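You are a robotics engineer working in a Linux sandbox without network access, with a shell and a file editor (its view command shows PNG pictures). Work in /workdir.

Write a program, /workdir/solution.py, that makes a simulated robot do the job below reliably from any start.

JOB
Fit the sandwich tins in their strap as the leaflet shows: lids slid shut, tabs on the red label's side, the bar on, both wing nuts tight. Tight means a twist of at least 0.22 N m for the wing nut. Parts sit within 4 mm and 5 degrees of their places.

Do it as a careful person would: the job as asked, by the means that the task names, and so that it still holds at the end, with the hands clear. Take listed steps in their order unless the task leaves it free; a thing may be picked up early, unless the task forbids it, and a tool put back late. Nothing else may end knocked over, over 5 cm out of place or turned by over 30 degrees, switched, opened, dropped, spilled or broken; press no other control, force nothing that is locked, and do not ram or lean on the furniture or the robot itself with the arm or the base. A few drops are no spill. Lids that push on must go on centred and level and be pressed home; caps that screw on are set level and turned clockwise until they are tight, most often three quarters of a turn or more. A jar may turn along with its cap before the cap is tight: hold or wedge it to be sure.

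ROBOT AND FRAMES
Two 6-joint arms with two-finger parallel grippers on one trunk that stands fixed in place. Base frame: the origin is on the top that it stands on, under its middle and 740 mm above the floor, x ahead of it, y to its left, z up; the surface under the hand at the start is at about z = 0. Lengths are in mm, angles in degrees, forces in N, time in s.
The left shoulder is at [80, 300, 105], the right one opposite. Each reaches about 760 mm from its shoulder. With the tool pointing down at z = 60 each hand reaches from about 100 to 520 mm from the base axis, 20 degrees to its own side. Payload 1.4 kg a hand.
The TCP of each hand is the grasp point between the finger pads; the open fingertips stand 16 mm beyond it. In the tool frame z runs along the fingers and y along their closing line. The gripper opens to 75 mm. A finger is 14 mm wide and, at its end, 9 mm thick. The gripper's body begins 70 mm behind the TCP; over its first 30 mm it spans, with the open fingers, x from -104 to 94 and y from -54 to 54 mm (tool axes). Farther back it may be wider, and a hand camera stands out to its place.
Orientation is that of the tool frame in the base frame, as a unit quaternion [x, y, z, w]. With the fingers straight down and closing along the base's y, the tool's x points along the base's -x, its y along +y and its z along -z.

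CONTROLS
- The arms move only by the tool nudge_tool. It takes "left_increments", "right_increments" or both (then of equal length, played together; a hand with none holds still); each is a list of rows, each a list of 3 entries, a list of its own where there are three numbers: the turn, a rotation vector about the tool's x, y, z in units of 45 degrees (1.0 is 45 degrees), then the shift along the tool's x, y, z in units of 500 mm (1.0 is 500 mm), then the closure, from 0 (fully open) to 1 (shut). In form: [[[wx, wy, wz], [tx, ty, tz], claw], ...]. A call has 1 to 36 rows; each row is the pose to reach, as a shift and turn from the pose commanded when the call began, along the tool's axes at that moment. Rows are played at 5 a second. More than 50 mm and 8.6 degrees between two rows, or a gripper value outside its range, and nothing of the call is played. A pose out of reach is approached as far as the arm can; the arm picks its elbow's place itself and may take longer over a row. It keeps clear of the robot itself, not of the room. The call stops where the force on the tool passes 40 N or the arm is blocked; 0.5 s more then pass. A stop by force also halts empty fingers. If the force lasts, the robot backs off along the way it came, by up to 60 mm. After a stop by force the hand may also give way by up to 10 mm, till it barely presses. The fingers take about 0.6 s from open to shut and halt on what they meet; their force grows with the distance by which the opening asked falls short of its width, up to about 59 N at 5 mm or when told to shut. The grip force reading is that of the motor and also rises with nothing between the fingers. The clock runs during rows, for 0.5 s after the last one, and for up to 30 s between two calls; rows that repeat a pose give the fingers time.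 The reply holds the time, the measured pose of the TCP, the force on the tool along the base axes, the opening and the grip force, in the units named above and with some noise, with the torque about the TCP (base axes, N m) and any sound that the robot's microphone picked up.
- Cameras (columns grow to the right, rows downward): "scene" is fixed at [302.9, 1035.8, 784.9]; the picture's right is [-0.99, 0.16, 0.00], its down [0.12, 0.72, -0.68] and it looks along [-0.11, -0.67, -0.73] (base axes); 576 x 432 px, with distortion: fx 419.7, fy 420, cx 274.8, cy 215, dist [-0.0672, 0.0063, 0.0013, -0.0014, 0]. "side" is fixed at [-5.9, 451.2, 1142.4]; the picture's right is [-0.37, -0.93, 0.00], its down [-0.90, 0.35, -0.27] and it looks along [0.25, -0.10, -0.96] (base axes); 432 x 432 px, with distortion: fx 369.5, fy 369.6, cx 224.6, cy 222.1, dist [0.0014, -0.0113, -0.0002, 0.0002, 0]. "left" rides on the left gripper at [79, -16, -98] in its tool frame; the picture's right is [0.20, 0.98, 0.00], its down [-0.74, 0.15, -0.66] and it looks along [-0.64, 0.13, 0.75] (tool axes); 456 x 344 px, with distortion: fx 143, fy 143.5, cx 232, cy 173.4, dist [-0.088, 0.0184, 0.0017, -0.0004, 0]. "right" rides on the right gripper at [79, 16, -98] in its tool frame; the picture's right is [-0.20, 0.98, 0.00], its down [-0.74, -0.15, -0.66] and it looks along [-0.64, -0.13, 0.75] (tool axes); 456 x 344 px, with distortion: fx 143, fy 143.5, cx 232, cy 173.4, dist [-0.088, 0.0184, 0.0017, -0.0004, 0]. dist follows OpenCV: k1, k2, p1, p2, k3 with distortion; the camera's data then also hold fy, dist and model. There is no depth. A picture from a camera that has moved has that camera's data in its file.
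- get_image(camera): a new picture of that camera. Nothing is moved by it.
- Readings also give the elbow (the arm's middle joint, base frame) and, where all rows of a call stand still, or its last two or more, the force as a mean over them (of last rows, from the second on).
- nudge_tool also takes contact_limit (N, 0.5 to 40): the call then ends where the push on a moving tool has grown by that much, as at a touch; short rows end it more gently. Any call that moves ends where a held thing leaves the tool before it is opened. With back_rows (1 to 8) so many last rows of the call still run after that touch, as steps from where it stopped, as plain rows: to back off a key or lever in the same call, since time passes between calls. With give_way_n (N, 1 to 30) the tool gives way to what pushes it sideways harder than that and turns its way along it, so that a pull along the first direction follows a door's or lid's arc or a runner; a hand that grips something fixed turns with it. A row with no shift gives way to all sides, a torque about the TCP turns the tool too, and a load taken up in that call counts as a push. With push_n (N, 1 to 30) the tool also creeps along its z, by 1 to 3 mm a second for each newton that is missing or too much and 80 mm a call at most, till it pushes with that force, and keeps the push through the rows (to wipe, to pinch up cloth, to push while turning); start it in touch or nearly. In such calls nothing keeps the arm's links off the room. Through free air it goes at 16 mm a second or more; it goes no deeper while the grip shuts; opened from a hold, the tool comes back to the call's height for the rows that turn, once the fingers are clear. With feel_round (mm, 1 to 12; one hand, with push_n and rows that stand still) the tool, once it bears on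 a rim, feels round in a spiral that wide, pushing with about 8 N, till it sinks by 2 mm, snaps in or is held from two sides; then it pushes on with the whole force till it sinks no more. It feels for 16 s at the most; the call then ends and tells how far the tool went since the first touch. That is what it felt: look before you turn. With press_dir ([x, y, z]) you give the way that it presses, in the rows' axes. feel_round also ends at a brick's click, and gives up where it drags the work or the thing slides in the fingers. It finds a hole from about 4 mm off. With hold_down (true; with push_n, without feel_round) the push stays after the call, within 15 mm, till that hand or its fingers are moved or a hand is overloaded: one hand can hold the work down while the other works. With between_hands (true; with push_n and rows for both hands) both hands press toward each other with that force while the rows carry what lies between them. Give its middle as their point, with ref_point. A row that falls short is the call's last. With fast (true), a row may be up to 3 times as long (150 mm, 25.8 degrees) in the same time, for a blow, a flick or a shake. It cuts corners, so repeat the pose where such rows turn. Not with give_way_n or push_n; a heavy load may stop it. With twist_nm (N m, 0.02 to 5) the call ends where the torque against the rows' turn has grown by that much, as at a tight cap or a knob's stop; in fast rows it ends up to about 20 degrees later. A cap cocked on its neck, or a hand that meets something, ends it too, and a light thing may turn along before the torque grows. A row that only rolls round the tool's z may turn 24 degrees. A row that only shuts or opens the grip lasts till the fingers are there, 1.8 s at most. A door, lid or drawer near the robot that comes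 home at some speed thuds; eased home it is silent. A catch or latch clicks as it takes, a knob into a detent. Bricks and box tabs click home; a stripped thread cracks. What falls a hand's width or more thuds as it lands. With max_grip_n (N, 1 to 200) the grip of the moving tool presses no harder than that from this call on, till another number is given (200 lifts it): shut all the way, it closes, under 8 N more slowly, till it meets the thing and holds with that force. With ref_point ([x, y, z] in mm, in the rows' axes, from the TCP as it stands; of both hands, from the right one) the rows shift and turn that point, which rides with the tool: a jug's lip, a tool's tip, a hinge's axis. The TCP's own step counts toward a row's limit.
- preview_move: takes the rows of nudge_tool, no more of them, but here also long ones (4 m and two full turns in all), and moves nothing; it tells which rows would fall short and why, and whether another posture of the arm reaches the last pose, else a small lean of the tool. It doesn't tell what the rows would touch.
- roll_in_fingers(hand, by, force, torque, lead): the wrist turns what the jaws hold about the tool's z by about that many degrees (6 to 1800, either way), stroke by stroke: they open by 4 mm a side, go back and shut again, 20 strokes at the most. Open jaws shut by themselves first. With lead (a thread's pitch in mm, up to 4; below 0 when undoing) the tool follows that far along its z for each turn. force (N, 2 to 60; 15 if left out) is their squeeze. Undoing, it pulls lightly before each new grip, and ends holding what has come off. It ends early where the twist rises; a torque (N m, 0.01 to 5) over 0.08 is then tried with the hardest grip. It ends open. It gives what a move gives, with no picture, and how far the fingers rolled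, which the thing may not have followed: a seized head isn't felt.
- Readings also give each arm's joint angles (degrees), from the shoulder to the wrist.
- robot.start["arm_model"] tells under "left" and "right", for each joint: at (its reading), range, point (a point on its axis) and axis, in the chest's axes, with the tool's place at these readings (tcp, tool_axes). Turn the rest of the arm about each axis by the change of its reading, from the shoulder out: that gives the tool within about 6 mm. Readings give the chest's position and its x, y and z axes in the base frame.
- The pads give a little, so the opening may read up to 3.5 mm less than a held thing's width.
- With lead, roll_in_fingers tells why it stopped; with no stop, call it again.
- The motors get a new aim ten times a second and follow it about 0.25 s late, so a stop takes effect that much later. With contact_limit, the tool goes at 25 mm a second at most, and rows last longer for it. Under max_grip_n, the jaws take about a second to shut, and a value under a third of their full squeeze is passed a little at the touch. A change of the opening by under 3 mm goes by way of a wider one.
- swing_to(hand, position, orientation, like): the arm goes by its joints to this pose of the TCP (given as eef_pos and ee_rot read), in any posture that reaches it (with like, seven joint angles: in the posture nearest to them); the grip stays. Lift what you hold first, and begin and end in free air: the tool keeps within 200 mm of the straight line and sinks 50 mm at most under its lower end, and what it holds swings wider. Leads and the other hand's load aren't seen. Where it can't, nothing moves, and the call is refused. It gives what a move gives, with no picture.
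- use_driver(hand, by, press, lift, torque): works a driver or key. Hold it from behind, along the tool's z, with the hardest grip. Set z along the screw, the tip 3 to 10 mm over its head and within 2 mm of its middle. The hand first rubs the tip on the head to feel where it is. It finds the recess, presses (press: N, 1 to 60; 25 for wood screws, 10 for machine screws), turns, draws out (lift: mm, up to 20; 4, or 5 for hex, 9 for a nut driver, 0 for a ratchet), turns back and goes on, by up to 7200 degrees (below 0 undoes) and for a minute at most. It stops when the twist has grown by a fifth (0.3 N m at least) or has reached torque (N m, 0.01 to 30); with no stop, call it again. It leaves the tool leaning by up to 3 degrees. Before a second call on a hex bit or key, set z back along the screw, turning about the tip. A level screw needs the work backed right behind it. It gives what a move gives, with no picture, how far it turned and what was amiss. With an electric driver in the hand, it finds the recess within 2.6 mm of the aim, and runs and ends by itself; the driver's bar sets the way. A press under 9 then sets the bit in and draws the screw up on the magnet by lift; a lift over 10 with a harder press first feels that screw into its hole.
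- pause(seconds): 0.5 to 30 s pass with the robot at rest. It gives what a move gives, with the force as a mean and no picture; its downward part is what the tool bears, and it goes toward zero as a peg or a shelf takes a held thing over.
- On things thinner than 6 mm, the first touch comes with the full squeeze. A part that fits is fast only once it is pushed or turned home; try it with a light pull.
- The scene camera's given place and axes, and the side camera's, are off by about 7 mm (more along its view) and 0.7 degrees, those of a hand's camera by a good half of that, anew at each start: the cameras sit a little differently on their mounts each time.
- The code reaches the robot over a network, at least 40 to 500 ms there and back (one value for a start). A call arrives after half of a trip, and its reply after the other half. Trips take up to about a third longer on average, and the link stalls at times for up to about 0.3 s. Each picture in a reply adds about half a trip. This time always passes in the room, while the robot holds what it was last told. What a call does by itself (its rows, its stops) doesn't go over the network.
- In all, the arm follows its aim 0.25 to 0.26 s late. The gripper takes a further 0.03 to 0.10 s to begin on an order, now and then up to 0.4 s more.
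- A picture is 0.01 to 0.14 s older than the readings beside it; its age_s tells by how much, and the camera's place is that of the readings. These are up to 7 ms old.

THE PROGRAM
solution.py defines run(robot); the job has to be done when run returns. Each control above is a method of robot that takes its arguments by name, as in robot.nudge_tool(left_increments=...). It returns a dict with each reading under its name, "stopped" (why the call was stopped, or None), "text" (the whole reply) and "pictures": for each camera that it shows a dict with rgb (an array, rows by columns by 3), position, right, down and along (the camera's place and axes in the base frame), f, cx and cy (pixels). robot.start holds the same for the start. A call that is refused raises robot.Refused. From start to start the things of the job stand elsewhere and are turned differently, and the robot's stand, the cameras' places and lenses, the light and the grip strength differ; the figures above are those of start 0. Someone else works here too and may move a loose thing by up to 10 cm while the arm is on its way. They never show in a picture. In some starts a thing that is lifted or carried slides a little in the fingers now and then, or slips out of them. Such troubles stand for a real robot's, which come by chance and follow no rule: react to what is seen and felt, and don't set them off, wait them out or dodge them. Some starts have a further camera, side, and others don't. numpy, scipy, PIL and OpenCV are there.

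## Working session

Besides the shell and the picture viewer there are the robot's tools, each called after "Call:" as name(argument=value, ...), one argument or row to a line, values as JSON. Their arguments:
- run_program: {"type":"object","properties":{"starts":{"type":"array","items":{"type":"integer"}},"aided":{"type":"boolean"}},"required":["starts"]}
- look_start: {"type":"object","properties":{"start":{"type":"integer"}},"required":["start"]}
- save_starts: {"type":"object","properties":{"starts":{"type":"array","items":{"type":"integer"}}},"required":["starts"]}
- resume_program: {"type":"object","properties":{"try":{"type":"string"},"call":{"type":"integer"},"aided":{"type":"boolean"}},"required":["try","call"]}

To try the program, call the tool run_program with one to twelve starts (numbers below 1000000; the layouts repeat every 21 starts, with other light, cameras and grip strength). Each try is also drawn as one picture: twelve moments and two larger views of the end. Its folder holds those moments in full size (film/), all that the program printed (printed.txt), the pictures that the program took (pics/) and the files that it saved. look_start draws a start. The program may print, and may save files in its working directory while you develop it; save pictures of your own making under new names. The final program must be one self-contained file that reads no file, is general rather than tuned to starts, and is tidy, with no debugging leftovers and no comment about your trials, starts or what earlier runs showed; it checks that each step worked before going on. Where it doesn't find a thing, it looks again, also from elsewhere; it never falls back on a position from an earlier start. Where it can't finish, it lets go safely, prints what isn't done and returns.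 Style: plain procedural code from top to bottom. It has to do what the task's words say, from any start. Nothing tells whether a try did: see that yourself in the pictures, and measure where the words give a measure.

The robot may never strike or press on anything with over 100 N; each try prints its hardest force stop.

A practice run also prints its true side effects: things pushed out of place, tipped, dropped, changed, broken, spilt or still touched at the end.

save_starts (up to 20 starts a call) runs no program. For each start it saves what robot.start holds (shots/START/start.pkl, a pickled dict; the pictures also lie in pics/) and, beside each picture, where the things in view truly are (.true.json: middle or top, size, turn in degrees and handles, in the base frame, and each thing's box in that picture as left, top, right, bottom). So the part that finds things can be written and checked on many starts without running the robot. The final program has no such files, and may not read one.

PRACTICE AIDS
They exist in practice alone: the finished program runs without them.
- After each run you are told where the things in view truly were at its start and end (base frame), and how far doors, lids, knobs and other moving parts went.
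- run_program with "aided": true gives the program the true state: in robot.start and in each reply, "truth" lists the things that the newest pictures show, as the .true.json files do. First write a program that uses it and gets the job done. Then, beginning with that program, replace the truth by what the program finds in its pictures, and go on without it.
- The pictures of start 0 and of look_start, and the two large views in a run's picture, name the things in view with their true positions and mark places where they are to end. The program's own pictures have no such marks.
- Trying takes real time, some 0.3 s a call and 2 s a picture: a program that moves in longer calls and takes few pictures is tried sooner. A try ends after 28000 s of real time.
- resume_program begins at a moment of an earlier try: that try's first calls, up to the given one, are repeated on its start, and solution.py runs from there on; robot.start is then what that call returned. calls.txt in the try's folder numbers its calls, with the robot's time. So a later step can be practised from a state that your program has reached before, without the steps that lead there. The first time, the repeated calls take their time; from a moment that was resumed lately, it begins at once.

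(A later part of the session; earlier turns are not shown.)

```bash
cd /workdir; cat src/a_base.py src/b_see.py
```

```text
"""Fit four sandwich tins in their strap: tins, sliding lids, locking bar, wing nuts.

The left arm does the work and its hand camera does the seeing. Models of the parts are
fitted to the edges in each picture, and one Kalman filter keeps the poses of all parts
together with the errors of the arm's readings. Lengths are in mm, angles in degrees,
poses are 4 x 4 matrices. The strap, the tins and the lids share their axes: x is the way
that a lid slides on (away from the red label), y runs along the strap and z is up.
"""
from contextlib import suppress
from heapq import heappop, heappush
from itertools import product

import cv2
import numpy as np
from scipy.spatial import ConvexHull
from scipy.spatial.transform import Rotation

S = {}  # what is known during a run: the robot, its readings, the things and their errors


# ---------------------------------------------------------------- poses

X, Y, Z = 0, 1, 2


def shift(x=0.0, y=0.0, z=0.0):
    pose = np.eye(4)
    pose[:3, 3] = x, y, z
    return pose


def turn(axis, angle):
    pose = np.eye(4)
    i, j = (axis + 1) % 3, (axis + 2) % 3
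    pose[i, i] = pose[j, j] = np.cos(np.radians(angle))
    pose[j, i] = np.sin(np.radians(angle))
    pose[i, j] = -pose[j, i]
    return pose


def frame(position, axes):
    pose = shift(*position)
    pose[:3, :3] = axes
    return pose


def inverse(pose):
    return frame(-pose[:3, :3].T @ pose[:3, 3], pose[:3, :3].T)


def carry(pose, points):
    return np.asarray(points, float) @ pose[:3, :3].T + pose[:3, 3]


def twist(step):
    """The pose made of a shift (first three numbers) and a rotation vector (last three)."""
    return frame(step[:3], Rotation.from_rotvec(np.radians(step[3:])).as_matrix())


def step_between(a, b):
    """The twist that leads from pose a to pose b, in the axes of a."""
    pose = inverse(a) @ b
    return np.r_[pose[:3, 3], np.degrees(Rotation.from_matrix(pose[:3, :3]).as_rotvec())]


def gap_between(a, b):
    step = step_between(a, b)
    return np.linalg.norm(step[:3]), np.linalg.norm(step[3:])


def adjoint(pose):
    """Takes a small twist in the axes of the pose to the axes in which the pose is given."""
    axes = pose[:3, :3]
    lever = np.radians(np.cross(pose[:3, 3], axes.T).T)
    return np.block([[axes, lever], [np.zeros((3, 3)), axes]])


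def heading(pose):
    return np.degrees(np.arctan2(pose[1, 0], pose[0, 0]))


def pointing(yaw, tilt=0.0):
    """Fingers down with the camera behind them, leaning out by tilt toward the heading yaw."""
    return turn(Z, yaw) @ turn(Y, 180 - tilt)


# ---------------------------------------------------------------- the left arm

FOOT = shift(60, 300, 0)
UPPER_ARM, FOREARM, BEND = 264.0, 252.25, 13.76
WRIST_TO_TOOL = shift(44, 0, 166.3)
JOINT_RANGE = np.array([[-148, -88, 22, -88, 2, -118], [173, 118, 175, 88, 178, 118]])

# The arm's unknowns: the zeros of its joints, their play, its stand (height, two leans), its sag, its elbow's gain.
ZEROS, PLAY, STAND, SAG, GAIN = slice(0, 6), slice(6, 12), slice(12, 15), slice(15, 17), 17
ARM_SPREAD = np.r_[0, 2, 2, 3, 2.5, 2.5, np.full(6, 0.2), 6, 0.4, 0.8, 0.6, 0.6, 0.01]


def links(joints):
    """Poses of the shoulder, the elbow, the wrist and the tool."""
    shoulder = FOOT @ turn(Z, -joints[0]) @ shift(20, 0, 105) @ turn(Y, joints[1])
    elbow = shoulder @ shift(z=UPPER_ARM) @ turn(Y, joints[2] - BEND)
    wrist = elbow @ shift(z=FOREARM) @ turn(Y, joints[3] + BEND)
    tool = wrist @ shift(z=74) @ turn(X, 90 - joints[4]) @ turn(Z, -joints[5]) @ WRIST_TO_TOOL
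    return shoulder, elbow, wrist, tool


def solve_joints(tool):
    """Joint angles of a faultless arm for this pose; beyond its reach, those with a straight elbow."""
    wrist = tool @ inverse(WRIST_TO_TOOL)
    azimuth = azimuth_of(wrist)
    wrist = turn(Z, -azimuth) @ inverse(FOOT) @ wrist
    side = np.degrees(np.arcsin(np.clip(wrist[1, 2], -1, 1)))
    pitch = np.degrees(np.arctan2(wrist[0, 2], wrist[2, 2])) % 360
    out = wrist[0, 3] - 20 - 74 * np.sin(np.radians(pitch))
    up = wrist[2, 3] - 105 - 74 * np.cos(np.radians(pitch))
    fold = np.arccos(np.clip((out**2 + up**2 - UPPER_ARM**2 - FOREARM**2) / (2 * UPPER_ARM * FOREARM), -1, 1))
    lean = np.degrees(np.arctan2(out, up) - np.arctan2(FOREARM * np.sin(fold), UPPER_ARM + FOREARM * np.cos(fold)))
    elbow = np.degrees(fold) + BEND
    roll = heading(turn(X, side) @ turn(Y, -pitch) @ wrist)
    return np.array([-azimuth, lean, elbow, pitch - lean - elbow, 90 + side, -roll])


def azimuth_of(pose):
    """The heading from the shoulder to a pose."""
    return np.degrees(np.arctan2(pose[Y, 3] - FOOT[Y, 3], pose[X, 3] - FOOT[X, 3]))


def joint_errors(joints, arm):
    upper, fore = np.sin(np.radians([joints[1], joints[1] + joints[2] - BEND]))
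    bent = arm[SAG] * [upper + fore - 1, fore - 1] + (0, arm[GAIN] * (joints[2] - 90))
    return arm[ZEROS] + arm[PLAY] + np.r_[0, bent, 0, 0, 0]


def stand(arm):
    height, roll, pitch = arm[STAND]
    return FOOT @ shift(z=height) @ turn(X, roll) @ turn(Y, pitch) @ inverse(FOOT)


def tool_at(joints, arm=None):
    """Where the tool truly is when the joints read so."""
    arm = S["arm"] if arm is None else arm
    return stand(arm) @ links(joints + joint_errors(joints, arm))[3]


def joints_for(tool):
    """What the joints read when the tool truly has this pose."""
    true = solve_joints(inverse(stand(S["arm"])) @ tool)
    return true - joint_errors(true - S["arm"][ZEROS], S["arm"])


def joint_room(tool):
    """Degrees left to the nearest end of a joint's range; below zero the pose is out of reach.
    Those of the elbow count for less, since a nearly straight arm feels forces badly."""
    joints = joints_for(tool)
    return min(((joints - JOINT_RANGE[0]) / (1, 1, 3, 1, 1, 1)).min(), (JOINT_RANGE[1] - joints).min())


# ---------------------------------------------------------------- shapes

WOOD, DARK, RED, BRASS, GREY, BLUE, STEEL, BLACK = range(8)
POCKETS = (-123, -41, 41, 123)
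STUDS = (-180, 180)
STUD_TOP, POST_TOP, BAR_THICKNESS = 77.0, 52.4, 8.0
NUT_SEAT, THREAD_START = POST_TOP + BAR_THICKNESS, STUD_TOP - 9.5
TIN_SEAT, TIN_HEIGHT, LID_SEAT, REST_TOP = 2.0, 48.0, 43.3, 14.0

# The ways in which a nut lies once it has fallen over, with its top toward x: on either wing or on both.
SIDES = [shift(z=height) @ turn(Y, pitch) @ turn(Z, roll) @ shift(z=-10)
         for height, pitch, roll in ((7, 93, -19), (7, 93, 19), (6.2, 117, 0))]

# Which way brightness, redness and blueness change across an edge from one paint to another.
CONTRAST = np.zeros((8, 8, 3))
for darker, lighter, change in [
        (DARK, WOOD, (1, .5, -.5)), (BLACK, WOOD, (1, .5, -.5)), (GREY, WOOD, (0, .6, -1)), (DARK, GREY, (1, 0, 0)),
        (WOOD, RED, (-.3, 1, 0)), (DARK, RED, (0, 1, 0)), (GREY, RED, (-.3, 1, 0)),
        (WOOD, BRASS, (-.4, .3, -1)), (DARK, BRASS, (0, .5, -1)), (GREY, BRASS, (-.3, .5, -1)),
        (WOOD, BLUE, (-.5, -1, 1)), (DARK, BLUE, (0, -1, 1)), (GREY, BLUE, (-.5, -1, 1)), (BRASS, BLUE, (0, -1, 1))]:
    CONTRAST[darker, lighter] = change
    CONTRAST[lighter, darker] = np.negative(change)


def box(x0, x1, y0, y1, z0, z1):
    return list(product((x0, x1), (y0, y1), (z0, z1)))


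def rod(y, *rings):
    angles = np.radians(np.arange(0, 360, 22.5))
    return [(radius * np.cos(a), y + radius * np.sin(a), z) for radius, z in rings for a in angles]


def rounded(length, width, z):
    return [(a * (length - u), b * (width - v), z)
            for a, b in product((-1, 1), repeat=2) for u, v in ((0, 2.8), (.85, .85), (2.8, 0))]


def make_shape(pieces, spacing=1.5):
    """Convex pieces (corners, paint) as solids, with points strung along all of their edges."""
    solids, strung = [], []
    for corners, paint in pieces:
        corners = np.array(corners, float)
        hull = ConvexHull(corners)
        middle, planes = corners.mean(0), np.unique(hull.equations.round(6), axis=0)
        paints = np.where((paint == GREY) & (planes[:, 2] < .9), STEEL, paint)  # its sides mirror the table
        solids.append(dict(planes=planes, paints=paints, middle=middle,
                           radius=np.linalg.norm(corners - middle, axis=1).max()))
        for face, corner in product(range(len(hull.simplices)), range(3)):
            other = hull.neighbors[face, corner]
            normals = hull.equations[[face, other], :3]
            if other > face and normals[0] @ normals[1] < .99999:
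                a, b = corners[np.delete(hull.simplices[face], corner)]
                count = int(np.ceil(np.linalg.norm(b - a) / spacing))
                points = a + np.outer(np.arange(count) + .5, b - a) / count
                strung.append(np.c_[points, np.tile(np.r_[(b - a) / count, normals.ravel()], (count, 1))])
    points, along, normal_a, normal_b = np.split(np.vstack(strung), 4, axis=1)
    return dict(solids=solids, points=points, along=along, normals=(normal_a, normal_b))


def strap_pieces():
    pieces = [(box(-53.8, -49.6, -45, 45, 2.5, 23.4), RED)]
    for s in (-1, 1):
        pieces += [(box(s * 49.9, s * 52.7, -192, 192, 0, 22.7), DARK),
                   (box(s * 21.7, s * 38.3, -192, 192, 0, TIN_SEAT), DARK),
                   (box(-49.9, 49.9, s * 168.1, s * 192, 2, 6), DARK),
                   (rod(s * 180, (6.9, 3), (6.9, POST_TOP)), DARK),
                   (rod(s * 180, (2.6, 50), (2.6, 75), (1.7, STUD_TOP)), STEEL)]
        pieces += [(box(-49.9, 49.9, y + s * 24, y + s * 26.6, 2, 19.9), DARK) for y in POCKETS]
    return pieces


def tin_pieces():
    pieces = [(rounded(47.3, 21.3, 0) + rounded(48.3, 22.3, 1.5) + rounded(50, 24.5, TIN_HEIGHT), BRASS)]
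    for s in (-1, 1):
        lip = product((-1, 1), ((50, 23), (50, 26), (43, 28)), (45.5, TIN_HEIGHT))
        pieces.append(([(a * x, s * y, z) for a, (x, y), z in lip], BRASS))
    return pieces


def lid_pieces():
    pieces = [(box(-52, 50, -30.5, 30.5, 5.2, 7.5), GREY),
              (box(-47.3, -19.9, -1.9, 1.9, 6.5, 21) + box(-43.3, -23.9, -1.9, 1.9, 21, 25), RED),
              (box(-52, -50, -20, 20, 0, 6.2), GREY)]
    return pieces + [(box(-50, 40, s * 25.1, s * 30.5, 0, 6.2), GREY) for s in (-1, 1)]


def nut_pieces():
    wing = ((6, .5), (17.5, 10), (17.5, 18.4), (15, 21), (9, 18), (6, 8))
    wings = [([(x, s * y, z) for x in (-1.9, 1.9) for y, z in wing], STEEL) for s in (-1, 1)]
    return wings + [(rod(0, (7.5, 0), (6.8, 10)), GREY)]


def finger_pieces(width):
    pieces = []
    for s in (-1, 1):
        tip, knee, root, foot = (
            box(x0, x1, s * (width / 2 + y0), s * (width / 2 + y1), z, z) for x0, x1, y0, y1, z in (
                (-6.7, 6.5, 0, 2.3, 16), (-28.9, 6.5, .6, 7, -10.3), (-66.6, 5.6, 3.4, 25.3, -52.7),
                (-66.6, 5.6, 4, 22.8, -61.8)))
        pieces += [(tip + knee, BLACK), (knee + root + foot, BLACK)]
    return pieces + [(box(-45, 5.6, width / 2 - 34, width / 2 + 23.5, -68, -61.8), BLACK)]


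SHAPES = dict(
    strap=make_shape(strap_pieces()), tin=make_shape(tin_pieces()), lid=make_shape(lid_pieces()),
    bar=make_shape([(box(-10.8, 10.8, -192, 192, 0, BAR_THICKNESS), BLUE)]), nut=make_shape(nut_pieces(), 1),
    gripper=make_shape([(box(-104, 6, -50, 50, -160, -66), BLACK)], 5))


# ---------------------------------------------------------------- the things and their errors

COUNTS = dict(strap=1, leaflet=1, tin=4, lid=4, bar=1, nut=2)
ON_TABLE = np.array([1, 1, 0, 0, 0, .6])  # the ways in which a thing that stands can be off
CREEP = .15 * ON_TABLE  # how far it may have gone from one picture to the next


def set_up(robot):
    kinds = ["camera"] + [kind for kind, count in COUNTS.items() for _ in range(count)]
    things = [dict(kind=kind, parent=None, pose=None, drift=np.zeros(6), fit=None, done=False, failed=[],
                   errors=slice(len(ARM_SPREAD) + 6 * i, len(ARM_SPREAD) + 6 * i + 6)) for i, kind in enumerate(kinds)]
    S.clear()
    S.update(robot=robot, hand=dict(kind="hand"), camera=things[0], strap=things[1], things=things[1:], grip=0.0,
             arm=np.zeros(len(ARM_SPREAD)), spread=np.diag(np.r_[ARM_SPREAD, np.zeros(6 * len(things))] ** 2))
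    note_reply(robot.start)
    S.update(looked_from=S["joints"], aim=S["joints"], way=np.zeros(6), rests=[], mounts=[])
    put(S["camera"], S["hand"], given_mount(robot.start["pictures"]["left"]), (3, 3, 3, .4, .4, .4))


def read_pose(reply, hand="left"):
    return frame(reply[hand + "_eef_pos"], Rotation.from_quat(reply[hand + "_ee_rot"]).as_matrix())


def given_pose(picture):
    axes = np.transpose([picture["right"], picture["down"], picture["along"]])
    return frame(picture["position"], Rotation.from_matrix(axes).as_matrix())


def given_mount(picture):
    """Where the robot takes its camera to be on the tool, as a mean over all pictures up to this one."""
    S["mounts"].append(step_between(read_pose(S["reply"]), given_pose(picture)))
    return twist(np.median(S["mounts"], axis=0))


def note_reply(reply):
    S.update(reply=reply, joints=solve_joints(read_pose(reply)), width=reply["left_grip_width"])


def root(thing):
    """The thing that stands on the table or is held and that carries this one."""
    return thing if thing["parent"] is None or thing["parent"] is S["hand"] else root(thing["parent"])


def known(*kinds):
    return [t for t in S["things"] if root(t)["pose"] is not None and (not kinds or t["kind"] in kinds)]


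def family(thing):
    return [t for t in known() if root(t) is thing]


def put(thing, parent, pose, spread, drift=0.0):
    """Note that a thing sits so on its parent (None is the table), give or take the spread."""
    errors = thing["errors"]
    thing.update(parent=parent, pose=pose, drift=np.zeros(6) + drift)
    S["spread"][errors, :] = S["spread"][:, errors] = 0
    doubt(thing, spread)


def doubt(thing, spread):
    """Widen a thing's spread. It is given in the tool's axes if it is held, in the table's if it is loose,
    and else in its own."""
    pose = thing["pose"]
    axes = adjoint(inverse(pose if is_held(thing) else np.eye(4) if thing["parent"] else frame((0, 0, 0), pose[:3, :3])))
    S["spread"][thing["errors"], thing["errors"]] += axes @ np.diag(np.square(spread, dtype=float)) @ axes.T


def is_held(thing):
    return thing["parent"] is S["hand"] and thing is not S["camera"]


def place_of(thing):
    if thing is None:
        return np.eye(4)
    if thing is S["hand"]:
        return tool_at(S["joints"])
    return place_of(thing["parent"]) @ thing["pose"]


def is_upright(thing):
    """Whether a loose thing stands as it should on the table, or on the bar's rest."""
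    return np.allclose(place_of(thing)[2], (0, 0, 1, REST_TOP * (thing["kind"] == "bar")), atol=.05)


def is_toppled(pose):
    return pose[Z, Z] < .5


def sway(thing):
    """The twist of a thing, in the table's axes, for each of the filter's unknowns."""
    rates = np.zeros((6, len(S["spread"])))
    if thing is S["hand"]:
        back = inverse(place_of(thing))
        for i, change in enumerate(np.eye(len(ARM_SPREAD)) * 1e-3):
            moved = tool_at(S["joints"], S["arm"] + change) @ back
            rates[:, i] = np.r_[moved[:3, 3], np.degrees(moved[[2, 0, 1], [1, 2, 0]])] * 1e3
    elif thing is not None:
        rates += sway(thing["parent"])
        rates[:, thing["errors"]] += adjoint(place_of(thing))
    return rates


def correct(change):
    S["arm"] = S["arm"] + change[:len(ARM_SPREAD)]
    for thing in [S["camera"]] + known():
        thing["pose"] = thing["pose"] @ twist(change[thing["errors"]])


def forget_play():
    """The joints' play changes as the arm moves."""
    kept = np.ones(len(S["spread"]))
    kept[PLAY] = .85 * np.exp(-np.abs(S["joints"] - S["looked_from"]).max() / 20)
    S["arm"] = S["arm"] * kept[:len(ARM_SPREAD)]
    S["spread"] = S["spread"] * np.outer(kept, kept)
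    S["spread"][PLAY, PLAY] += np.diag((1 - kept[PLAY] ** 2) * ARM_SPREAD[PLAY] ** 2)
    S["looked_from"] = S["joints"]


# ---------------------------------------------------------------- fitting shapes to pictures

FIT_STAGES = ((12, (7, 5, 3.5, 2.5)), (6, (2.5, 1.8, 1.2)), (3, (1, .7)))  # px: reach, then blurs
GOOD_FIT = dict(strap=.55, tin=.55, lid=.55, bar=.55, nut=.46)  # the share of its edges that must show
CLEAR_FIT = dict(strap=.55, tin=.65, lid=.65, bar=.72, nut=.58)  # the same, for a thing at a new place
ENOUGH_EDGE = 8


def take_picture():
    picture = dict(S["robot"].get_image(camera="left")["pictures"]["left"])
    colours = cv2.cvtColor(np.float32(picture["rgb"]) / 255, cv2.COLOR_RGB2YCrCb) * np.float32([255, 400, 400])
    S["joints"] = solve_joints(given_pose(picture) @ inverse(given_mount(picture)))
    picture.update(joints=S["joints"], fingers=make_shape(finger_pieces(S["width"]), 1),
                   colours=cv2.GaussianBlur(colours, (0, 0), .5))
    return picture


def project(picture, points):
    k1, k2, p1, p2 = picture["dist"][:4]
    depth = np.maximum(points[..., 2], 1.0)
    x, y = points[..., 0] / depth, points[..., 1] / depth
    r2 = x * x + y * y
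    radial = 1 + k1 * r2 + k2 * r2 * r2
    return np.stack([picture["f"] * (x * radial + 2 * p1 * x * y + p2 * (r2 + 2 * x * x)) + picture["cx"],
                     picture["fy"] * (y * radial + 2 * p2 * x * y + p1 * (r2 + 2 * y * y)) + picture["cy"]], -1)


def in_picture(picture, points, border=4):
    pixels = project(picture, points)
    limit = np.array(picture["rgb"].shape[1::-1]) - 1 - border
    return (points[..., 2] > 10) & ((pixels > border) & (pixels < limit)).all(-1)


def cast_rays(scene, rays):
    """Depth, paint and surface normal of what unit rays from the camera meet first."""
    depth, paint, normal = np.full(len(rays), 1e4), np.zeros(len(rays), int), np.zeros((len(rays), 3))
    for shape, pose in scene:
        eye = inverse(pose)[:3, 3]
        for solid in shape["solids"]:
            middle = carry(pose, solid["middle"])
            tangent = middle @ middle - solid["radius"] ** 2
            near = np.flatnonzero(rays @ middle > (np.sqrt(tangent) if tangent > 0 else -1e9))
            normals = solid["planes"][:, :3] @ pose[:3, :3].T
            slope = rays[near] @ normals.T + 1e-12
            meets = -(solid["planes"] @ np.r_[eye, 1]) / slope
            entries = np.where(slope < 0, meets, -1e9)
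            entry = entries.max(1)
            hit = (0 < entry) & (entry < np.where(slope > 0, meets, 1e9).min(1)) & (entry < depth[near])
            face = entries[hit].argmax(1)
            depth[near[hit]], paint[near[hit]], normal[near[hit]] = entry[hit], solid["paints"][face], normals[face]
    return depth, paint, normal


def outline(picture, shape, pose):
    """Points about 3 px apart on the edges that face the camera, and their directions, in its axes."""
    to_eye = inverse(pose)[:3, 3] - shape["points"]
    a, b = shape["normals"]
    faces_a, faces_b = (to_eye * a).sum(1) > 0, (to_eye * b).sum(1) > 0
    shown = (faces_a != faces_b) | (faces_a & ((a * b).sum(1) < .6))
    points, along = carry(pose, shape["points"][shown]), shape["along"][shown] @ pose[:3, :3].T
    inside = in_picture(picture, points)
    points, along = points[inside], along[inside]
    run = np.cumsum(np.linalg.norm(project(picture, points + along) - project(picture, points), axis=1))
    chosen = np.diff(run // 3, prepend=0) > 0
    return points[chosen], along[chosen]


def expected_edges(picture, things):
    """The edge points of these things that nothing hides, with what should show on their two sides."""
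    view = inverse(place_of(S["camera"]))
    hand = view @ place_of(S["hand"])
    parts = {id(t): (SHAPES[t["kind"]], view @ place_of(t)) for t in known(*SHAPES)}
    parts[id(S["hand"])] = (picture["fingers"], hand)
    outlines = [outline(picture, *parts[id(t)]) for t in things]
    owner = np.repeat(np.arange(len(things)), [len(points) for points, _ in outlines])
    points, along = (np.vstack(part) for part in zip(*outlines))
    pixels = project(picture, points)
    tangent = project(picture, points + .01 * along) - pixels
    across = tangent[:, ::-1] * (-1, 1) / np.linalg.norm(tangent, axis=1, keepdims=True)
    sideways = np.cross(points, along)
    sideways /= np.linalg.norm(sideways, axis=1, keepdims=True)
    gain = ((project(picture, points + .01 * sideways) - pixels) * across).sum(1, keepdims=True) / .01
    rays = np.vstack([points + offset * sideways / gain for offset in (-2.5, -.15, .15, 2.5)])
    scene = list(parts.values()) + [(SHAPES["gripper"], hand)]
    depth, paint, normal = cast_rays(scene, rays / np.linalg.norm(rays, axis=1, keepdims=True))
    depth, paint, normal = depth.reshape(4, -1), paint.reshape(4, -1), normal.reshape(4, -1, 3)
    changes = (paint[1:] != paint[:-1]) | ((paint[1:] != WOOD) & ((normal[1:] * normal[:-1]).sum(2) < .6))
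    distance = np.linalg.norm(points, axis=1)
    seen = changes[1] & (np.abs(depth[1:3].min(0) - distance) < .6 + .008 * distance)
    weight = np.where(paint[1] != paint[2], 1, .25) * np.where(changes[0] | changes[2], .4, 1)
    rates = np.c_[sideways * gain, np.radians(np.cross(points, sideways * gain))]
    edges = dict(owner=owner, pixels=pixels, across=across, rates=rates, weight=weight,
                 contrast=CONTRAST[paint[1], paint[2]])
    return {name: values[seen] for name, values in edges.items()}


def search_edges(picture, edges, reach):
    """Offsets and credit of the three strongest edges that the picture shows across each expected one."""
    offsets = np.arange(-reach - 1, reach + 1.1, .5)
    profile = 0
    for sidestep in (-1, 0, 1):
        start = edges["pixels"] + sidestep * edges["across"][:, ::-1] * (1, -1)
        path = np.float32(start[:, None] + offsets[:, None] * edges["across"][:, None])
        profile = profile + cv2.remap(picture["colours"], path, None, cv2.INTER_CUBIC, None, cv2.BORDER_REPLICATE) / 3
    change = profile[:, 2:] - profile[:, :-2]
    size = np.linalg.norm(change, axis=2) * np.where((change * edges["contrast"][:, None]).sum(2) >= 0, 1, .1)
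    before, here, after = size[:, :-2], size[:, 1:-1], size[:, 2:]
    strength = np.where((here > before) & (here >= after), here, 0)
    place = offsets[2:-2] + .25 * (before - after) / np.minimum(before - 2 * here + after, -1e-6)
    best = np.argsort(-strength, 1)[:, :3]
    place, strength = np.take_along_axis(place, best, 1), np.take_along_axis(strength, best, 1)
    return np.clip(place, -reach, reach), np.minimum(strength / 12, 1) ** 2 * np.sqrt(strength / (strength[:, :1] + 1e-6))


def fit_shapes(picture, things):
    """Correct the filter by the edges of these things. Gives the share of each one's edges that was
    found, or None for a thing that hardly shows."""
    prior, total = S["spread"], np.zeros(len(S["spread"]))
    for reach, blurs in FIT_STAGES:
        edges = expected_edges(picture, things)
        if not len(edges["owner"]):
            return [None] * len(things)
        place, credit = search_edges(picture, edges, reach)
        to_view, camera = adjoint(inverse(place_of(S["camera"]))), sway(S["camera"])
        rates = np.zeros((len(place), len(total)))
        for i, thing in enumerate(things):
            own = edges["owner"] == i
            rates[own] = edges["rates"][own] @ (to_view @ (sway(thing) - camera))
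        unsure = np.maximum(1.5 * np.sqrt(np.abs(((rates @ prior) * rates).sum(1))), .7)
        change = np.zeros(len(total))
        for blur in np.repeat(blurs, 3):
            blur = np.minimum(blur, unsure)
            miss = place - (rates @ change)[:, None]
            likely = credit * np.exp(-.5 * (miss / blur[:, None]) ** 2)
            found = edges["weight"] * likely.sum(1) / (likely.sum(1) + .15)
            weighted = rates.T * (found / (2 * blur) ** 2)
            after = np.linalg.solve(np.eye(len(total)) + prior @ (weighted @ rates), prior)
            target = (likely * miss).sum(1) / (likely.sum(1) + 1e-9) + rates @ (total + change)
            change = after @ (weighted @ target) - total
        correct(change)
        total += change
    S["spread"] = (after + after.T) / 2
    expected, found = (np.bincount(edges["owner"], w, len(things)) for w in (edges["weight"], found))
    return [f / e if e >= ENOUGH_EDGE else None for f, e in zip(found, expected)]


def remember():
    return S["arm"], S["spread"].copy(), [dict(t) for t in [S["camera"]] + S["things"]]


def recall(memory):
    S.update(arm=memory[0], spread=memory[1].copy())
    for thing, before in zip([S["camera"]] + S["things"], memory[2]):
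        thing.update(before)


def match(picture, things=None):
    """Fit the things to a picture, leaving out those that are not where they are expected.
    Each one's "fit" then tells the share of its edges that was found, or is None if it hardly shows."""
    S["joints"] = picture["joints"]
    forget_play()
    things = things or known(*SHAPES)
    for thing in things:
        doubt(thing, thing["drift"])
    memory, shares = remember(), []
    while things:
        fits = list(zip(things, fit_shapes(picture, things)))
        shares += fits
        spare = [(t, share - GOOD_FIT[t["kind"]]) for t, share in fits if share is not None]
        worst = min([margin for _, margin in spare], default=0)
        if worst >= 0:
            break
        things = [t for t, margin in spare if margin > min(worst + .15, 0)]
        recall(memory)
    for thing, share in shares:
        thing["fit"] = share


def share_found(thing):
    """The mean fit of a thing and of what it carries."""
    return np.mean([t["fit"] for t in family(thing) or [thing] if t["fit"] is not None] or [0])


def fits(thing):
    return share_found(thing) >= GOOD_FIT[thing["kind"]]


def is_astray(thing):
    """Whether a thing should show in the last picture and clearly does not."""
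    return thing["fit"] is not None and share_found(thing) < GOOD_FIT[thing["kind"]] - .12
```

```bash
cd /workdir; cat src/c_find.py src/d_room.py
```

```text
# ---------------------------------------------------------------- finding things by their colours

CELL = 3.0
WORK_AREA = (-120, 930, -380, 950)
ROBOT_FEET = ((10, 110, 190, 410), (0, 120, -430, -170), (-60, 60, -60, 60))


def patch(colour, heights, area, hole=(0, 0, 0, 0)):
    """A rectangle (x0, x1, y0, y1) of a thing, less a hole, that shows a colour at all of these heights."""
    return colour, heights, area, hole


# For each kind: the headings to try, and its patches. A minus before a colour means anything else.
PATTERNS = dict(
    strap=(range(0, 360, 4), [patch("-wood", (14,), (-53, 53, -192, 192)), patch("red", (13,), (-58, -48, -45, 45)),
                              patch("wood", (10,), (-75, 75, -215, 215), (-58, 58, -197, 197))]),
    leaflet=(range(0, 360, 4), [patch("light", (0,), (4, 60, -200, 200)),
                                patch("wood", (0,), (-16, -3, -210, 210)),
                                patch("wood", (0,), (4, 25, -275, 275), (0, 30, -240, 240))]),
    tin=(range(0, 180, 6), [patch("brass", (4, 24, 46), (-49, 49, -24, 24)),
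                            patch("-brass", (4, 24, 46), (-62, 62, -38, 38), (-53, 53, -29, 29))]),
    lid=(range(0, 360, 8), [patch("-wood", (7,), (-50, 50, -30, 30)), patch("red", (16,), (-47, -20, -4, 4)),
                            patch("wood", (5,), (-63, 63, -43, 43), (-54, 54, -34, 34))]),
    bar=(range(0, 180, 2), [patch("blue", (20,), (-10, 10, -192, 192)),
                            patch("-blue", (20,), (-25, 25, -210, 210), (-14, 14, -195, 195))]),
    nut=(range(0, 180, 15), [patch("plain", (7,), (-5, 5, -11, 11)),
                             patch("wood", (7,), (-30, 30, -33, 33), (-19, 19, -23, 23))]))
LEAST_SCORE = .12


def ramp(values, low, high):
    return np.clip((values - low) / (high - low), 0, 1)


def silhouette(picture, parts):
    """The pixels that these shapes cover, given their poses in the camera's axes."""
    mask = np.zeros(picture["rgb"].shape[:2], np.uint8)
    for shape, pose in parts:
        for solid in shape["solids"]:
            own = (shape["points"] @ solid["planes"][:, :3].T + solid["planes"][:, 3]).max(1) < .01
            points = carry(pose, shape["points"][own])
            if (ahead := points[:, 2] > 10).any():
                pixels = np.clip(project(picture, points[ahead]), -999, 999)
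                cv2.fillConvexPoly(mask, cv2.convexHull(np.int32(pixels)), 1)
    return mask


def colour_maps(picture):
    """How much each pixel looks like each colour. The gripper serves as the neutral grey.
    The hand and the lids that are already shut leave no free view."""
    if "maps" not in picture:
        view = inverse(S["camera"]["pose"])
        hand = silhouette(picture, [(picture["fingers"], view), (SHAPES["gripper"], view)])
        view = view @ inverse(tool_at(picture["joints"]))
        lids = silhouette(picture, [(SHAPES["lid"], view @ place_of(t)) for t in known("lid") if t["done"]])
        red, green, blue = cv2.split(np.log(cv2.GaussianBlur(np.float32(picture["rgb"]), (0, 0), .6) + 8))
        u, v, bright = (channel - np.median(channel[hand > 0]) for channel in (red - green, blue - green, green))
        maps = dict(brass=ramp(-v, .4, .6) * ramp(-v - u, 0, .2), red=ramp(u, .3, .55) * ramp(u + v, 0, .2),
                    blue=ramp(v - u, .3, .6), free=cv2.dilate(hand | lids, np.ones((9, 9))) == 0)
        glare = ramp(np.float32(picture["rgb"][..., 0]), 240, 252)
        warm = ramp(u - v + .06 * glare, .11, .2)
        coloured = np.minimum(maps["brass"] + maps["red"] + maps["blue"], 1)
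        maps.update(wood=warm * (1 - coloured), plain=(1 - warm) * (1 - coloured))
        picture["maps"] = dict(maps, light=maps["plain"] * ramp(bright, .5, .8))
    return picture["maps"]


def cells(area):
    """The x and y of each cell of a rectangle."""
    return np.meshgrid(np.arange(area[0], area[1], CELL), np.arange(area[2], area[3], CELL), indexing="ij")


def colour_layer(pictures, colour, height, area):
    """A colour as seen from above at one height, mostly from the nearest and steepest pictures."""
    x, y = cells(area)
    total, weight = np.full(x.shape, .3e-6), np.full(x.shape, 1e-6)
    for picture in pictures:
        camera = tool_at(picture["joints"]) @ S["camera"]["pose"]
        points = carry(inverse(camera), np.dstack([x, y, np.full(x.shape, height)]))
        pixels, maps = np.float32(project(picture, points)), colour_maps(picture)
        free, shown = (cv2.remap(np.float32(maps[name]), pixels, None, cv2.INTER_LINEAR) for name in ("free", colour))
        share = free * (points[..., 2] > 10) * (camera[2, 3] / np.linalg.norm(points, axis=2)) ** 5
        total, weight = total + share * shown, weight + share
    return np.float32(total / weight)


def within(x, y, area, margin=0.0):
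    return (x > area[0] - margin) & (x < area[1] + margin) & (y > area[2] - margin) & (y < area[3] + margin)


def covered(kind, pose, x, y, margin):
    """Which cells lie within the margin of the area that a thing of this kind covers at this pose."""
    local = carry(inverse(pose), np.dstack([x, y, np.zeros(x.shape)]))
    area = (0, 900, -230, 230) if kind == "leaflet" else PATTERNS[kind][1][0][2]
    return within(local[..., 0], local[..., 1], area, margin)


def likely_places(kind, pictures, area):
    """Scores and poses at which the colours look like a thing of this kind, away from known things, best first."""
    headings, patches = PATTERNS[kind]
    layers = []
    for colour, heights, _, _ in patches:
        layer = np.min([colour_layer(pictures, colour.lstrip("-"), z, area) for z in heights], axis=0)
        layers.append(1 - layer if colour.startswith("-") else layer)
    size = CELL * np.ceil(max(np.hypot(np.abs(p[2][:2]).max(), p[2][3]) for p in patches) / CELL)
    square = cells((-size, size + 1, -size, size + 1))
    x, y = cells(area)
    best, best_heading = np.zeros(x.shape), np.zeros(x.shape)
    for angle in headings:
        local = np.tensordot(turn(Z, -angle)[:2, :2], square, 1)
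        score = 1
        for layer, (_, _, outer, hole) in zip(layers, patches):
            mask = np.float32(within(*local, outer) & ~within(*local, hole))
            score = score * cv2.filter2D(layer, -1, mask / mask.sum(), borderType=cv2.BORDER_CONSTANT)
        best_heading[score > best] = angle
        best = np.maximum(best, score)
    for other in known():
        if not is_held(other):
            best[covered(other["kind"], place_of(other), x, y, 8)] = 0
    for robot_part in ROBOT_FEET:
        best[within(x, y, robot_part)] = 0
    places = []
    while best.max() > LEAST_SCORE and len(places) < 8:
        cell = np.unravel_index(best.argmax(), best.shape)
        pose = shift(x[cell], y[cell], REST_TOP * (kind == "bar")) @ turn(Z, best_heading[cell])
        places.append((best[cell], pose))
        best[covered(kind, pose, x, y, 20)] = 0
    return places


def clearest(pictures, thing):
    """The pictures in the order of how much they show of a thing."""
    def shown(picture):
        S["joints"] = picture["joints"]
        return expected_edges(picture, family(thing))["weight"].sum()
    return sorted(pictures, key=shown, reverse=True)


def gleam(nut, picture):
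    """How well the faces of a nut that mirror the room, and not the table, cover what shows as plain metal."""
    view, maps = inverse(place_of(S["camera"])), colour_maps(picture)
    rays = carry(view, np.mgrid[-26:27, -26:27, :1].reshape(3, -1).T + carry(place_of(nut), (0, 0, 9)))
    pixels = np.float32(project(picture, rays)).reshape(53, 53, 2)
    rays /= np.linalg.norm(rays, axis=1, keepdims=True)
    normals = cast_rays([(SHAPES["nut"], view @ place_of(nut))], rays)[2]
    mirrored = rays - 2 * (rays * normals).sum(1, keepdims=True) * normals
    bright = cv2.GaussianBlur(np.float32(mirrored @ view[:3, Z] > 0).reshape(53, 53), (0, 0), .8)
    free, plain = (cv2.remap(np.float32(maps[name]), pixels, None, cv2.INTER_LINEAR) for name in ("free", "plain"))
    return 2 * (free * bright * plain).sum() / ((free * (bright**2 + plain**2)).sum() + 1e-6)


def merit(thing, picture):
    """How well a thing fits the picture. The few edges of a loose nut are not enough to go by."""
    return share_found(thing) + (gleam(thing, picture) if thing["kind"] == "nut" and thing["parent"] is None else 0)


def best_fit(thing, picture, parent, guesses, spread, drift):
    """Fit a thing to a picture from each of these poses and keep the best. Tells whether it fits."""
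    before, results = remember(), []
    for pose in guesses:
        recall(before)
        put(thing, parent, pose, spread, drift)
        match(picture, family(thing) or [thing])
        results.append((fits(thing) + merit(thing, picture), remember()))
    recall(max(results, key=lambda result: result[0])[1])
    return fits(thing)


def fit_on_table(thing, picture, pose):
    """Fit a loose thing about a pose. A nut is tried at all headings and, seen from near by, also on its side;
    the way that it lay before is given the benefit of the doubt."""
    if thing["kind"] != "nut":
        return best_fit(thing, picture, None, [pose], 7 * ON_TABLE, CREEP)
    middle = shift(*carry(pose, (0, 0, 10))[:2]) @ turn(Z, heading(pose @ turn(Z, 90)) - 90)
    standing = [middle @ turn(Z, angle) @ shift(y=aside) for angle, aside in product(range(0, 180, 20), (0, -8, 8))]
    lying = [middle @ turn(Z, angle) @ shift(aside) @ side
             for angle, aside, side in product(range(0, 360, 20), (-4, 4), SIDES)]
    groups = [(standing, .18)] + [(lying, 0)] * int(gap_between(place_of(S["camera"]), middle)[0] < 240)
    before, results = remember(), []
    for guesses, bonus in [(lying[:6], .25), (standing, .05), (lying[6:], 0)] if is_toppled(pose) else groups:
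        recall(before)
        best_fit(thing, picture, None, guesses, (5, 5, 0, 0, 0, 12), CREEP)
        results.append((merit(thing, picture) + bonus, remember()))
        if results[-1][0] > 1.6:
            break
    recall(max(results, key=lambda result: result[0])[1])
    if len(results) > 1: say('nut lies?', *[round(r[0], 2) for r in results], thing['fit'], thing['pose'][2, :3])
    return fits(thing)


def shows_clearly(thing, picture):
    return share_found(thing) > CLEAR_FIT[thing["kind"]] or fits(thing) and merit(thing, picture) > 1


def find(things, pictures, area=WORK_AREA):
    """Put things of one kind at the places that look most like them and where their edges show."""
    kind, missing = things[0]["kind"], list(things)
    for thing in things:
        thing["pose"] = None
    for _, pose in likely_places(kind, pictures, area):
        thing = missing[0]
        put(thing, None, pose, 7 * ON_TABLE)
        if kind in SHAPES and not any(fit_on_table(thing, p, pose) for p in clearest(pictures, thing)[:2]):
            thing["pose"] = None
        elif not (missing := missing[1:]):
            break
    S["joints"] = pictures[-1]["joints"]


def around(pose, distance):
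    x, y = pose[:2, 3]
    return x - distance, x + distance, y - distance, y + distance


def slants(axis, angle, *heights):
    return [(turn(axis, side * angle), height) for side, height in product((-1, 1), heights)]


# How a thing that fell can come to lie: turned so about its middle, which is then this high.
MIDDLE = dict(tin=24, lid=4, bar=4, nut=7)
LIES = dict(
    tin=slants(X, 25, 34) + slants(Y, 18, 38) + slants(X, 55, 38) + slants(X, 90, 25, 46) + [(np.eye(4), 47)],
    lid=slants(Y, 12, 16) + slants(Y, 30, 30) + slants(X, 25, 18, 40) + [(np.eye(4), z) for z in (28, 54)],
    bar=slants(X, 5, 22, 70) + slants(Y, 90, 24) + [(np.eye(4), z) for z in (4, 18, 58, 72)],
    nut=[])


def mean_fit(thing, pictures):
    """Fit a thing to each picture that shows it. Gives the mean share of its edges that was found."""
    shares = []
    for picture in pictures * 2:
        match(picture, [thing])
        shares += [] if thing["fit"] is None else [thing["fit"]]
    return np.mean(shares[len(shares) // 2:] or [0])


def find_fallen(thing, pictures):
    """Find a thing near its last place, however it lies. Tells whether it shows."""
    kind, was, before = thing["kind"], place_of(thing), remember()
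    thing["pose"] = None
    trials = []
    for place in [was] + [pose for _, pose in likely_places(kind, pictures, around(was, 220))[:3]]:
        put(thing, None, place, 7 * ON_TABLE)
        picture = clearest(pictures, thing)[0]
        eye = (tool_at(picture["joints"]) @ S["camera"]["pose"])[:3, 3]
        sight = carry(place, (0, 0, MIDDLE[kind])) - eye
        fit_on_table(thing, picture, shift(*place[:2, 3], REST_TOP * (kind == "bar")) @ turn(Z, heading(place)))
        trials.append((share_found(thing), .06, remember()))
        for lie, height in LIES[kind]:
            recall(before)
            middle = shift(*eye + sight * (height - eye[2]) / sight[2]) @ turn(Z, heading(place))
            best_fit(thing, picture, None, [middle @ lie @ shift(z=-MIDDLE[kind])], (9, 9, 9, 13, 13, 13), .2)
            trials.append((share_found(thing), 0, remember()))
        recall(before)
    results = []
    for _, bonus, memory in sorted(trials, key=lambda trial: -trial[0] - trial[1])[:5]:
        recall(memory)
        share = mean_fit(thing, pictures)
        sunk = carry(thing["pose"], body_points(kind))[:, 2].min() < -6
        results.append((0 if sunk else share + bonus, remember()))
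    share, memory = max(results, key=lambda result: result[0])
    say('FALLEN', kind, [round(r[0], 2) for r in results], step_between(np.eye(4), memory[2][1 + [t is thing for t in S['things']].index(True)]['pose']))
    recall(memory if share > GOOD_FIT[kind] + .06 else before)
    S["joints"] = pictures[-1]["joints"]
    return share > GOOD_FIT[kind] + .06


def find_strap(pictures):
    """Find the strap in one picture and follow it through the others, which teaches the errors of the arm."""
    strap = S["strap"]
    strap["pose"] = None
    memory = remember()
    places = [(*place, picture) for picture in pictures
              for place in likely_places("strap", [picture], around(tool_at(picture["joints"]), 380))[:1]]
    for _, pose, first in sorted(places, key=lambda place: -place[0]):
        if best_fit(strap, first, None, [pose], 30 * ON_TABLE, CREEP):
            shares = []
            for picture in sorted(pictures, key=lambda p: np.linalg.norm(p["joints"] - first["joints"])):
                match(picture, family(strap))
                shares += [share_found(strap)] if strap["fit"] else []
            if len(shares) > 2 and np.median(shares) > .65:
                return
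        recall(memory)


# ---------------------------------------------------------------- room to move

# What the hand must not touch, as boxes (x0, x1, y0, y1, z0, z1) in the axes of each thing.
BOXES = dict(
    strap=[(-54, 53, -192, 192, 0, 23)] + [(-r, r, y - r, y + r, 0, top)
                                           for y in STUDS for r, top in ((7, POST_TOP), (3, STUD_TOP))],
    tin=[(-50, 50, y, y + 6, 0, TIN_HEIGHT) for y in (-28, 22)] + [(x, x + 3, -24, 24, 0, TIN_HEIGHT) for x in (-50, 47)],
    lid=[(-52, 50, -30.5, 30.5, 0, 7.5), (-47, -20, -2, 2, 0, 25)],
    bar=[(-11, 11, -192, 192, 0, BAR_THICKNESS)],
    nut=[(-7.5, 7.5, -7.5, 7.5, 0, 10), (-2, 2, -17.5, 17.5, 0, 21)])
LEAFLET_LEAN, LEAFLET_BOX = 22, (-10, 200, -225, 225, 0, 305)
REST_BOXES = [(-25, 25, y - 10, y + 10, -REST_TOP, 0) for y in (-110, 110)]  # the blocks under the bar
ROBOT_BOXES = [(turn(Z, angle), (-55, 55, -23, 23, 0, 130)) for angle in (0, 45, 90, 135)]  # the trunk's foot
ROBOT_BOXES += [(np.eye(4), limits) for limits in (
    (-200, 35, -35, 35, 130, 600),  # the trunk
    (0, 130, -370, -240, 0, 500), (100, 400, -460, -260, 130, 500),  # the parked right arm
    (24, 96, 200, 400, 0, 5), (24, 96, -400, -200, 0, 5))]  # the arms' foot plates
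TURRET_BOX, UPPER_ARM_BOX = (-45, 60, -45, 45, 0, 140), (-25, 25, -25, 25, 0, UPPER_ARM)

# A finger takes up more room than it shows: four steps, each so far out along -x, so thick, and between these z.
FINGER_STEPS = (7, 9, 4.5, 16), (33, 11, -15, 4.5), (52, 18, -36, -15), (70, 25, -62, -36)
FINGER_BOXES = [(box(-out, 7, s * .5, s * (thick + .5), *z), BLACK) for s in (-1, 1) for out, thick, *z in FINGER_STEPS]
FINGER_POINTS = np.vstack([make_shape(FINGER_BOXES, 10)["points"]] + [corners for corners, _ in FINGER_BOXES])
HAND_BALLS = np.array([(x, y, -74, 16) for x in range(-92, 1, 15) for y in (-42, -21, 0, 21, 42)]  # the body
                      + [(-44, 0, z, 44) for z in (-110, -140, -170)]  # its motor
                      + [(79, -16, -102, 26), (55, -12, -120, 22), (25, -6, -130, 22)])  # the camera
WRIST_BALLS = np.array(list(product((-82, -60, -38), (-17, 0, 17), (56, 76, 96), [15])))  # a motor that stands out


def obstacles(without=None):
    """Poses and limits of the boxes of all that stands about."""
    boxes = ROBOT_BOXES + list(product(S["rests"], REST_BOXES))
    boxes += [(place_of(t) @ turn(Y, LEAFLET_LEAN), LEAFLET_BOX) for t in known("leaflet")]
    return boxes + [(place_of(t), limits) for t in known(*BOXES) for limits in BOXES[t["kind"]]
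                    if t is not without and not is_held(t)]


def distances(points, boxes):
    """How far each point lies from the nearest box."""
    poses, limits = (np.array(part, float) for part in zip(*boxes))
    local = (points - poses[:, None, :3, 3]) @ poses[:, :3, :3]
    beyond = np.maximum(limits[:, None, 0::2] - local, local - limits[:, None, 1::2])
    return (np.linalg.norm(np.maximum(beyond, 0), axis=2) + np.minimum(beyond.max(2), 0)).min(0)


def body_points(kind):
    return SHAPES[kind]["points"][::5]


def finger_points(opening):
    return FINGER_POINTS + np.sign(FINGER_POINTS * (0, 1, 0)) * opening / 2


def clearance(tool, opening, boxes, load=None):
    """The smallest gap between the boxes and the hand, the wrist or the points of a load in the tool's axes.
    Only the fingers and the load may come down to the table."""
    joints = solve_joints(tool)
    shoulder, elbow, wrist, _ = links(joints)
    points = carry(tool, finger_points(opening) if load is None else np.vstack([finger_points(opening), load]))
    balls = np.vstack([np.c_[points, np.zeros(len(points))]]
                      + [np.c_[carry(pose, b[:, :3]), b[:, 3]] for pose, b in ((tool, HAND_BALLS), (wrist, WRIST_BALLS))])
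    own = [(FOOT @ turn(Z, -joints[0]), TURRET_BOX), (shoulder, UPPER_ARM_BOX)]
    arm = np.vstack([carry(wrist, [(0, 0, 0), (0, 0, 74)]), carry(elbow, [(0, 0, z) for z in (0, 80, 160)])])
    return min((distances(balls[:, :3], boxes + own) - balls[:, 3]).min(), distances(arm, boxes).min() - 50,
               (balls[len(points):, 2] - balls[len(points):, 3]).min(), 4 * points[:, 2].min() + 6)


def awkwardness(tools, opening, boxes):
    """A cost for coming near the joints' limits or the boxes in any of these poses; infinite if too near."""
    room = min(joint_room(tool) for tool in tools)
    if room < 0:
        return np.inf
    gap = min(clearance(tool, opening, boxes) for tool in tools)
    return np.inf if gap < 0 else 2 * max(0, 8 - room) + 3 * max(0, 5 - gap) ** 2


# ---------------------------------------------------------------- ways to hold things

FULL_OPENING = 75.0
TILTS, SKEWS = (0, -10, 10, -20, 20, 30, 40, 50, 58), (0, -10, 10, -20, 20)


def tips_at(x, y, z, yaw, tilt):
    """The tool's pose when the lowest corner of its fingertips is z above this point."""
    corner = 6.6 * abs(np.sin(np.radians(tilt)))
    return shift(x, y, z + corner) @ pointing(yaw, tilt) @ shift(z=-16)


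def grip(pose, width, cost, final=True):
    """A hold: the tool's pose on the thing before and after the fingers shut, the width between them, and the
    thing's pose on a spot where it is set down. A final one serves to fit the thing; the others only to move it."""
    return dict(pose=pose, held=pose, width=width, opening=min(max(width + 13, 24), FULL_OPENING), rest=np.eye(4),
                cost=cost, final=final)


def pinch(x, y, z, yaw, tilt, skew, width, cost):
    """A hold on a thin wall. The fingers may come askew; the thing turns as they shut."""
    hold = grip(tips_at(x, y, z, yaw, tilt), width, cost + abs(tilt) + abs(skew), False)
    return dict(hold, pose=tips_at(x, y, z, yaw + skew, tilt), opening=24 + abs(skew) / 4)


def both_ways(grips):
    """These grips from either end of a thing that looks the same from both."""
    return grips + [dict(hold, pose=turn(Z, 180) @ hold["pose"]) for hold in grips]


def tin_grips():
    grips = [grip(shift(x, 0, 44) @ pointing(0, tilt), 56, abs(tilt) - x) for x in (0, -15, -30) for tilt in TILTS]
    for side, tilt, skew in product((-1, 1), TILTS, SKEWS):
        grips += [pinch(-22, side * 25, 38, 0, tilt, skew, 6.5, 70), pinch(-48.5, side * 4, 38, side * 90, tilt, skew, 3.2, 70)]
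    return both_ways(grips)


def lid_grips():
    grips = []
    for tilt in TILTS + (-24, -15, -5):
        grips += [grip(tips_at(x, 0, 2, 0, tilt), 61, abs(tilt) + abs(x - 15)) for x in (15, 0, -15, 30)]
        grips += [grip(tips_at(x, 0, 2, yaw, tilt), 61, abs(tilt) + 20 + abs(x), False)
                  for x, yaw in ((0, 180), (30, 180), (-30, 180), (-30, 0))]
        grips += [pinch(-33.5, 0, 11, yaw, tilt, skew, 3.8, 30) for yaw in (0, 180) for skew in SKEWS + (-30, 30)]
    return grips


def bar_grips():
    return [grip(tips_at(0, 0, -3, yaw, tilt), 21.6, abs(tilt)) for yaw in (90, -90) for tilt in TILTS[:5]]


def across_wings(tilt):
    return grip(tips_at(0, 0, 6, 0, tilt), 35, abs(tilt))


def across_hub(tilt, yaw=90):
    return grip(tips_at(0, 0, 2, yaw, tilt), 14.8, abs(tilt) + abs(yaw - 90) + 20, False)


def nut_grips():
    tilts = TILTS[:7] + (-24, 45)
    return both_ways([across_wings(tilt) for tilt in tilts + (-30,)]
                     + [across_hub(tilt, yaw) for tilt in tilts for yaw in (90, 75, 105, 60, 120)]
                     + [pinch(0, 12, 11, 90, tilt, skew, 3.8, 50) for tilt in tilts + (-30, -36) for skew in SKEWS])


def righting_grips(side):
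    """Holds on a nut that lies so. Where the hand can lean far enough the other way afterwards, the nut drops
    on its base when it is let go. With the other holds it is only laid down elsewhere."""
    grips = []
    for yaw, tilt in product((0, 180), (-24, -12, 0, 12, 24, 36, 42, 47)):
        tips = [inverse(side) @ tips_at(4 + tilt * (-.1 if yaw else .1), 0, .5, yaw + skew, tilt) for skew in (0, -20, 20)]
        along = inverse(side) @ tips_at(-4.5, 0, .5, yaw + 90, tilt)
        grips += [dict(grip(tips[0], 34.5, 250 + abs(tilt) + 30 * (pose is not tips[0]), False), pose=pose, opening=50,
                       rest=turn(Z, yaw) @ side) for pose in tips]
        grips.append(dict(grip(along, 12, 300 + abs(tilt), False), opening=40, rest=turn(Z, yaw) @ side))
        for tilt_after in (-43, -36, -28) if yaw else (50,):
            rest = pointing(0, tilt_after) @ inverse(tips[0])
            lean = np.degrees(np.arccos(rest[Z, Z]))
            points = np.vstack([body_points("nut"), carry(tips[0], FINGER_POINTS)])
            rest[:3, 3] = 0, 0, 1 - (points @ rest[Z, :3]).min()
            if lean < 30:
                grips.append(dict(grip(tips[0], 34.5, 2 * lean + 3 * rest[Z, 3], False), rest=rest))
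    return grips


GRIPS = dict(tin=tin_grips(), lid=lid_grips(), bar=bar_grips(), nut=nut_grips())
RIGHTING_GRIPS = [righting_grips(side) for side in SIDES]


def grips_for(kind, pose):
    if kind == "nut" and is_toppled(pose):
        return RIGHTING_GRIPS[np.argmax([side[Z, :3] @ pose[Z, :3] for side in SIDES])]
    return GRIPS[kind]
```

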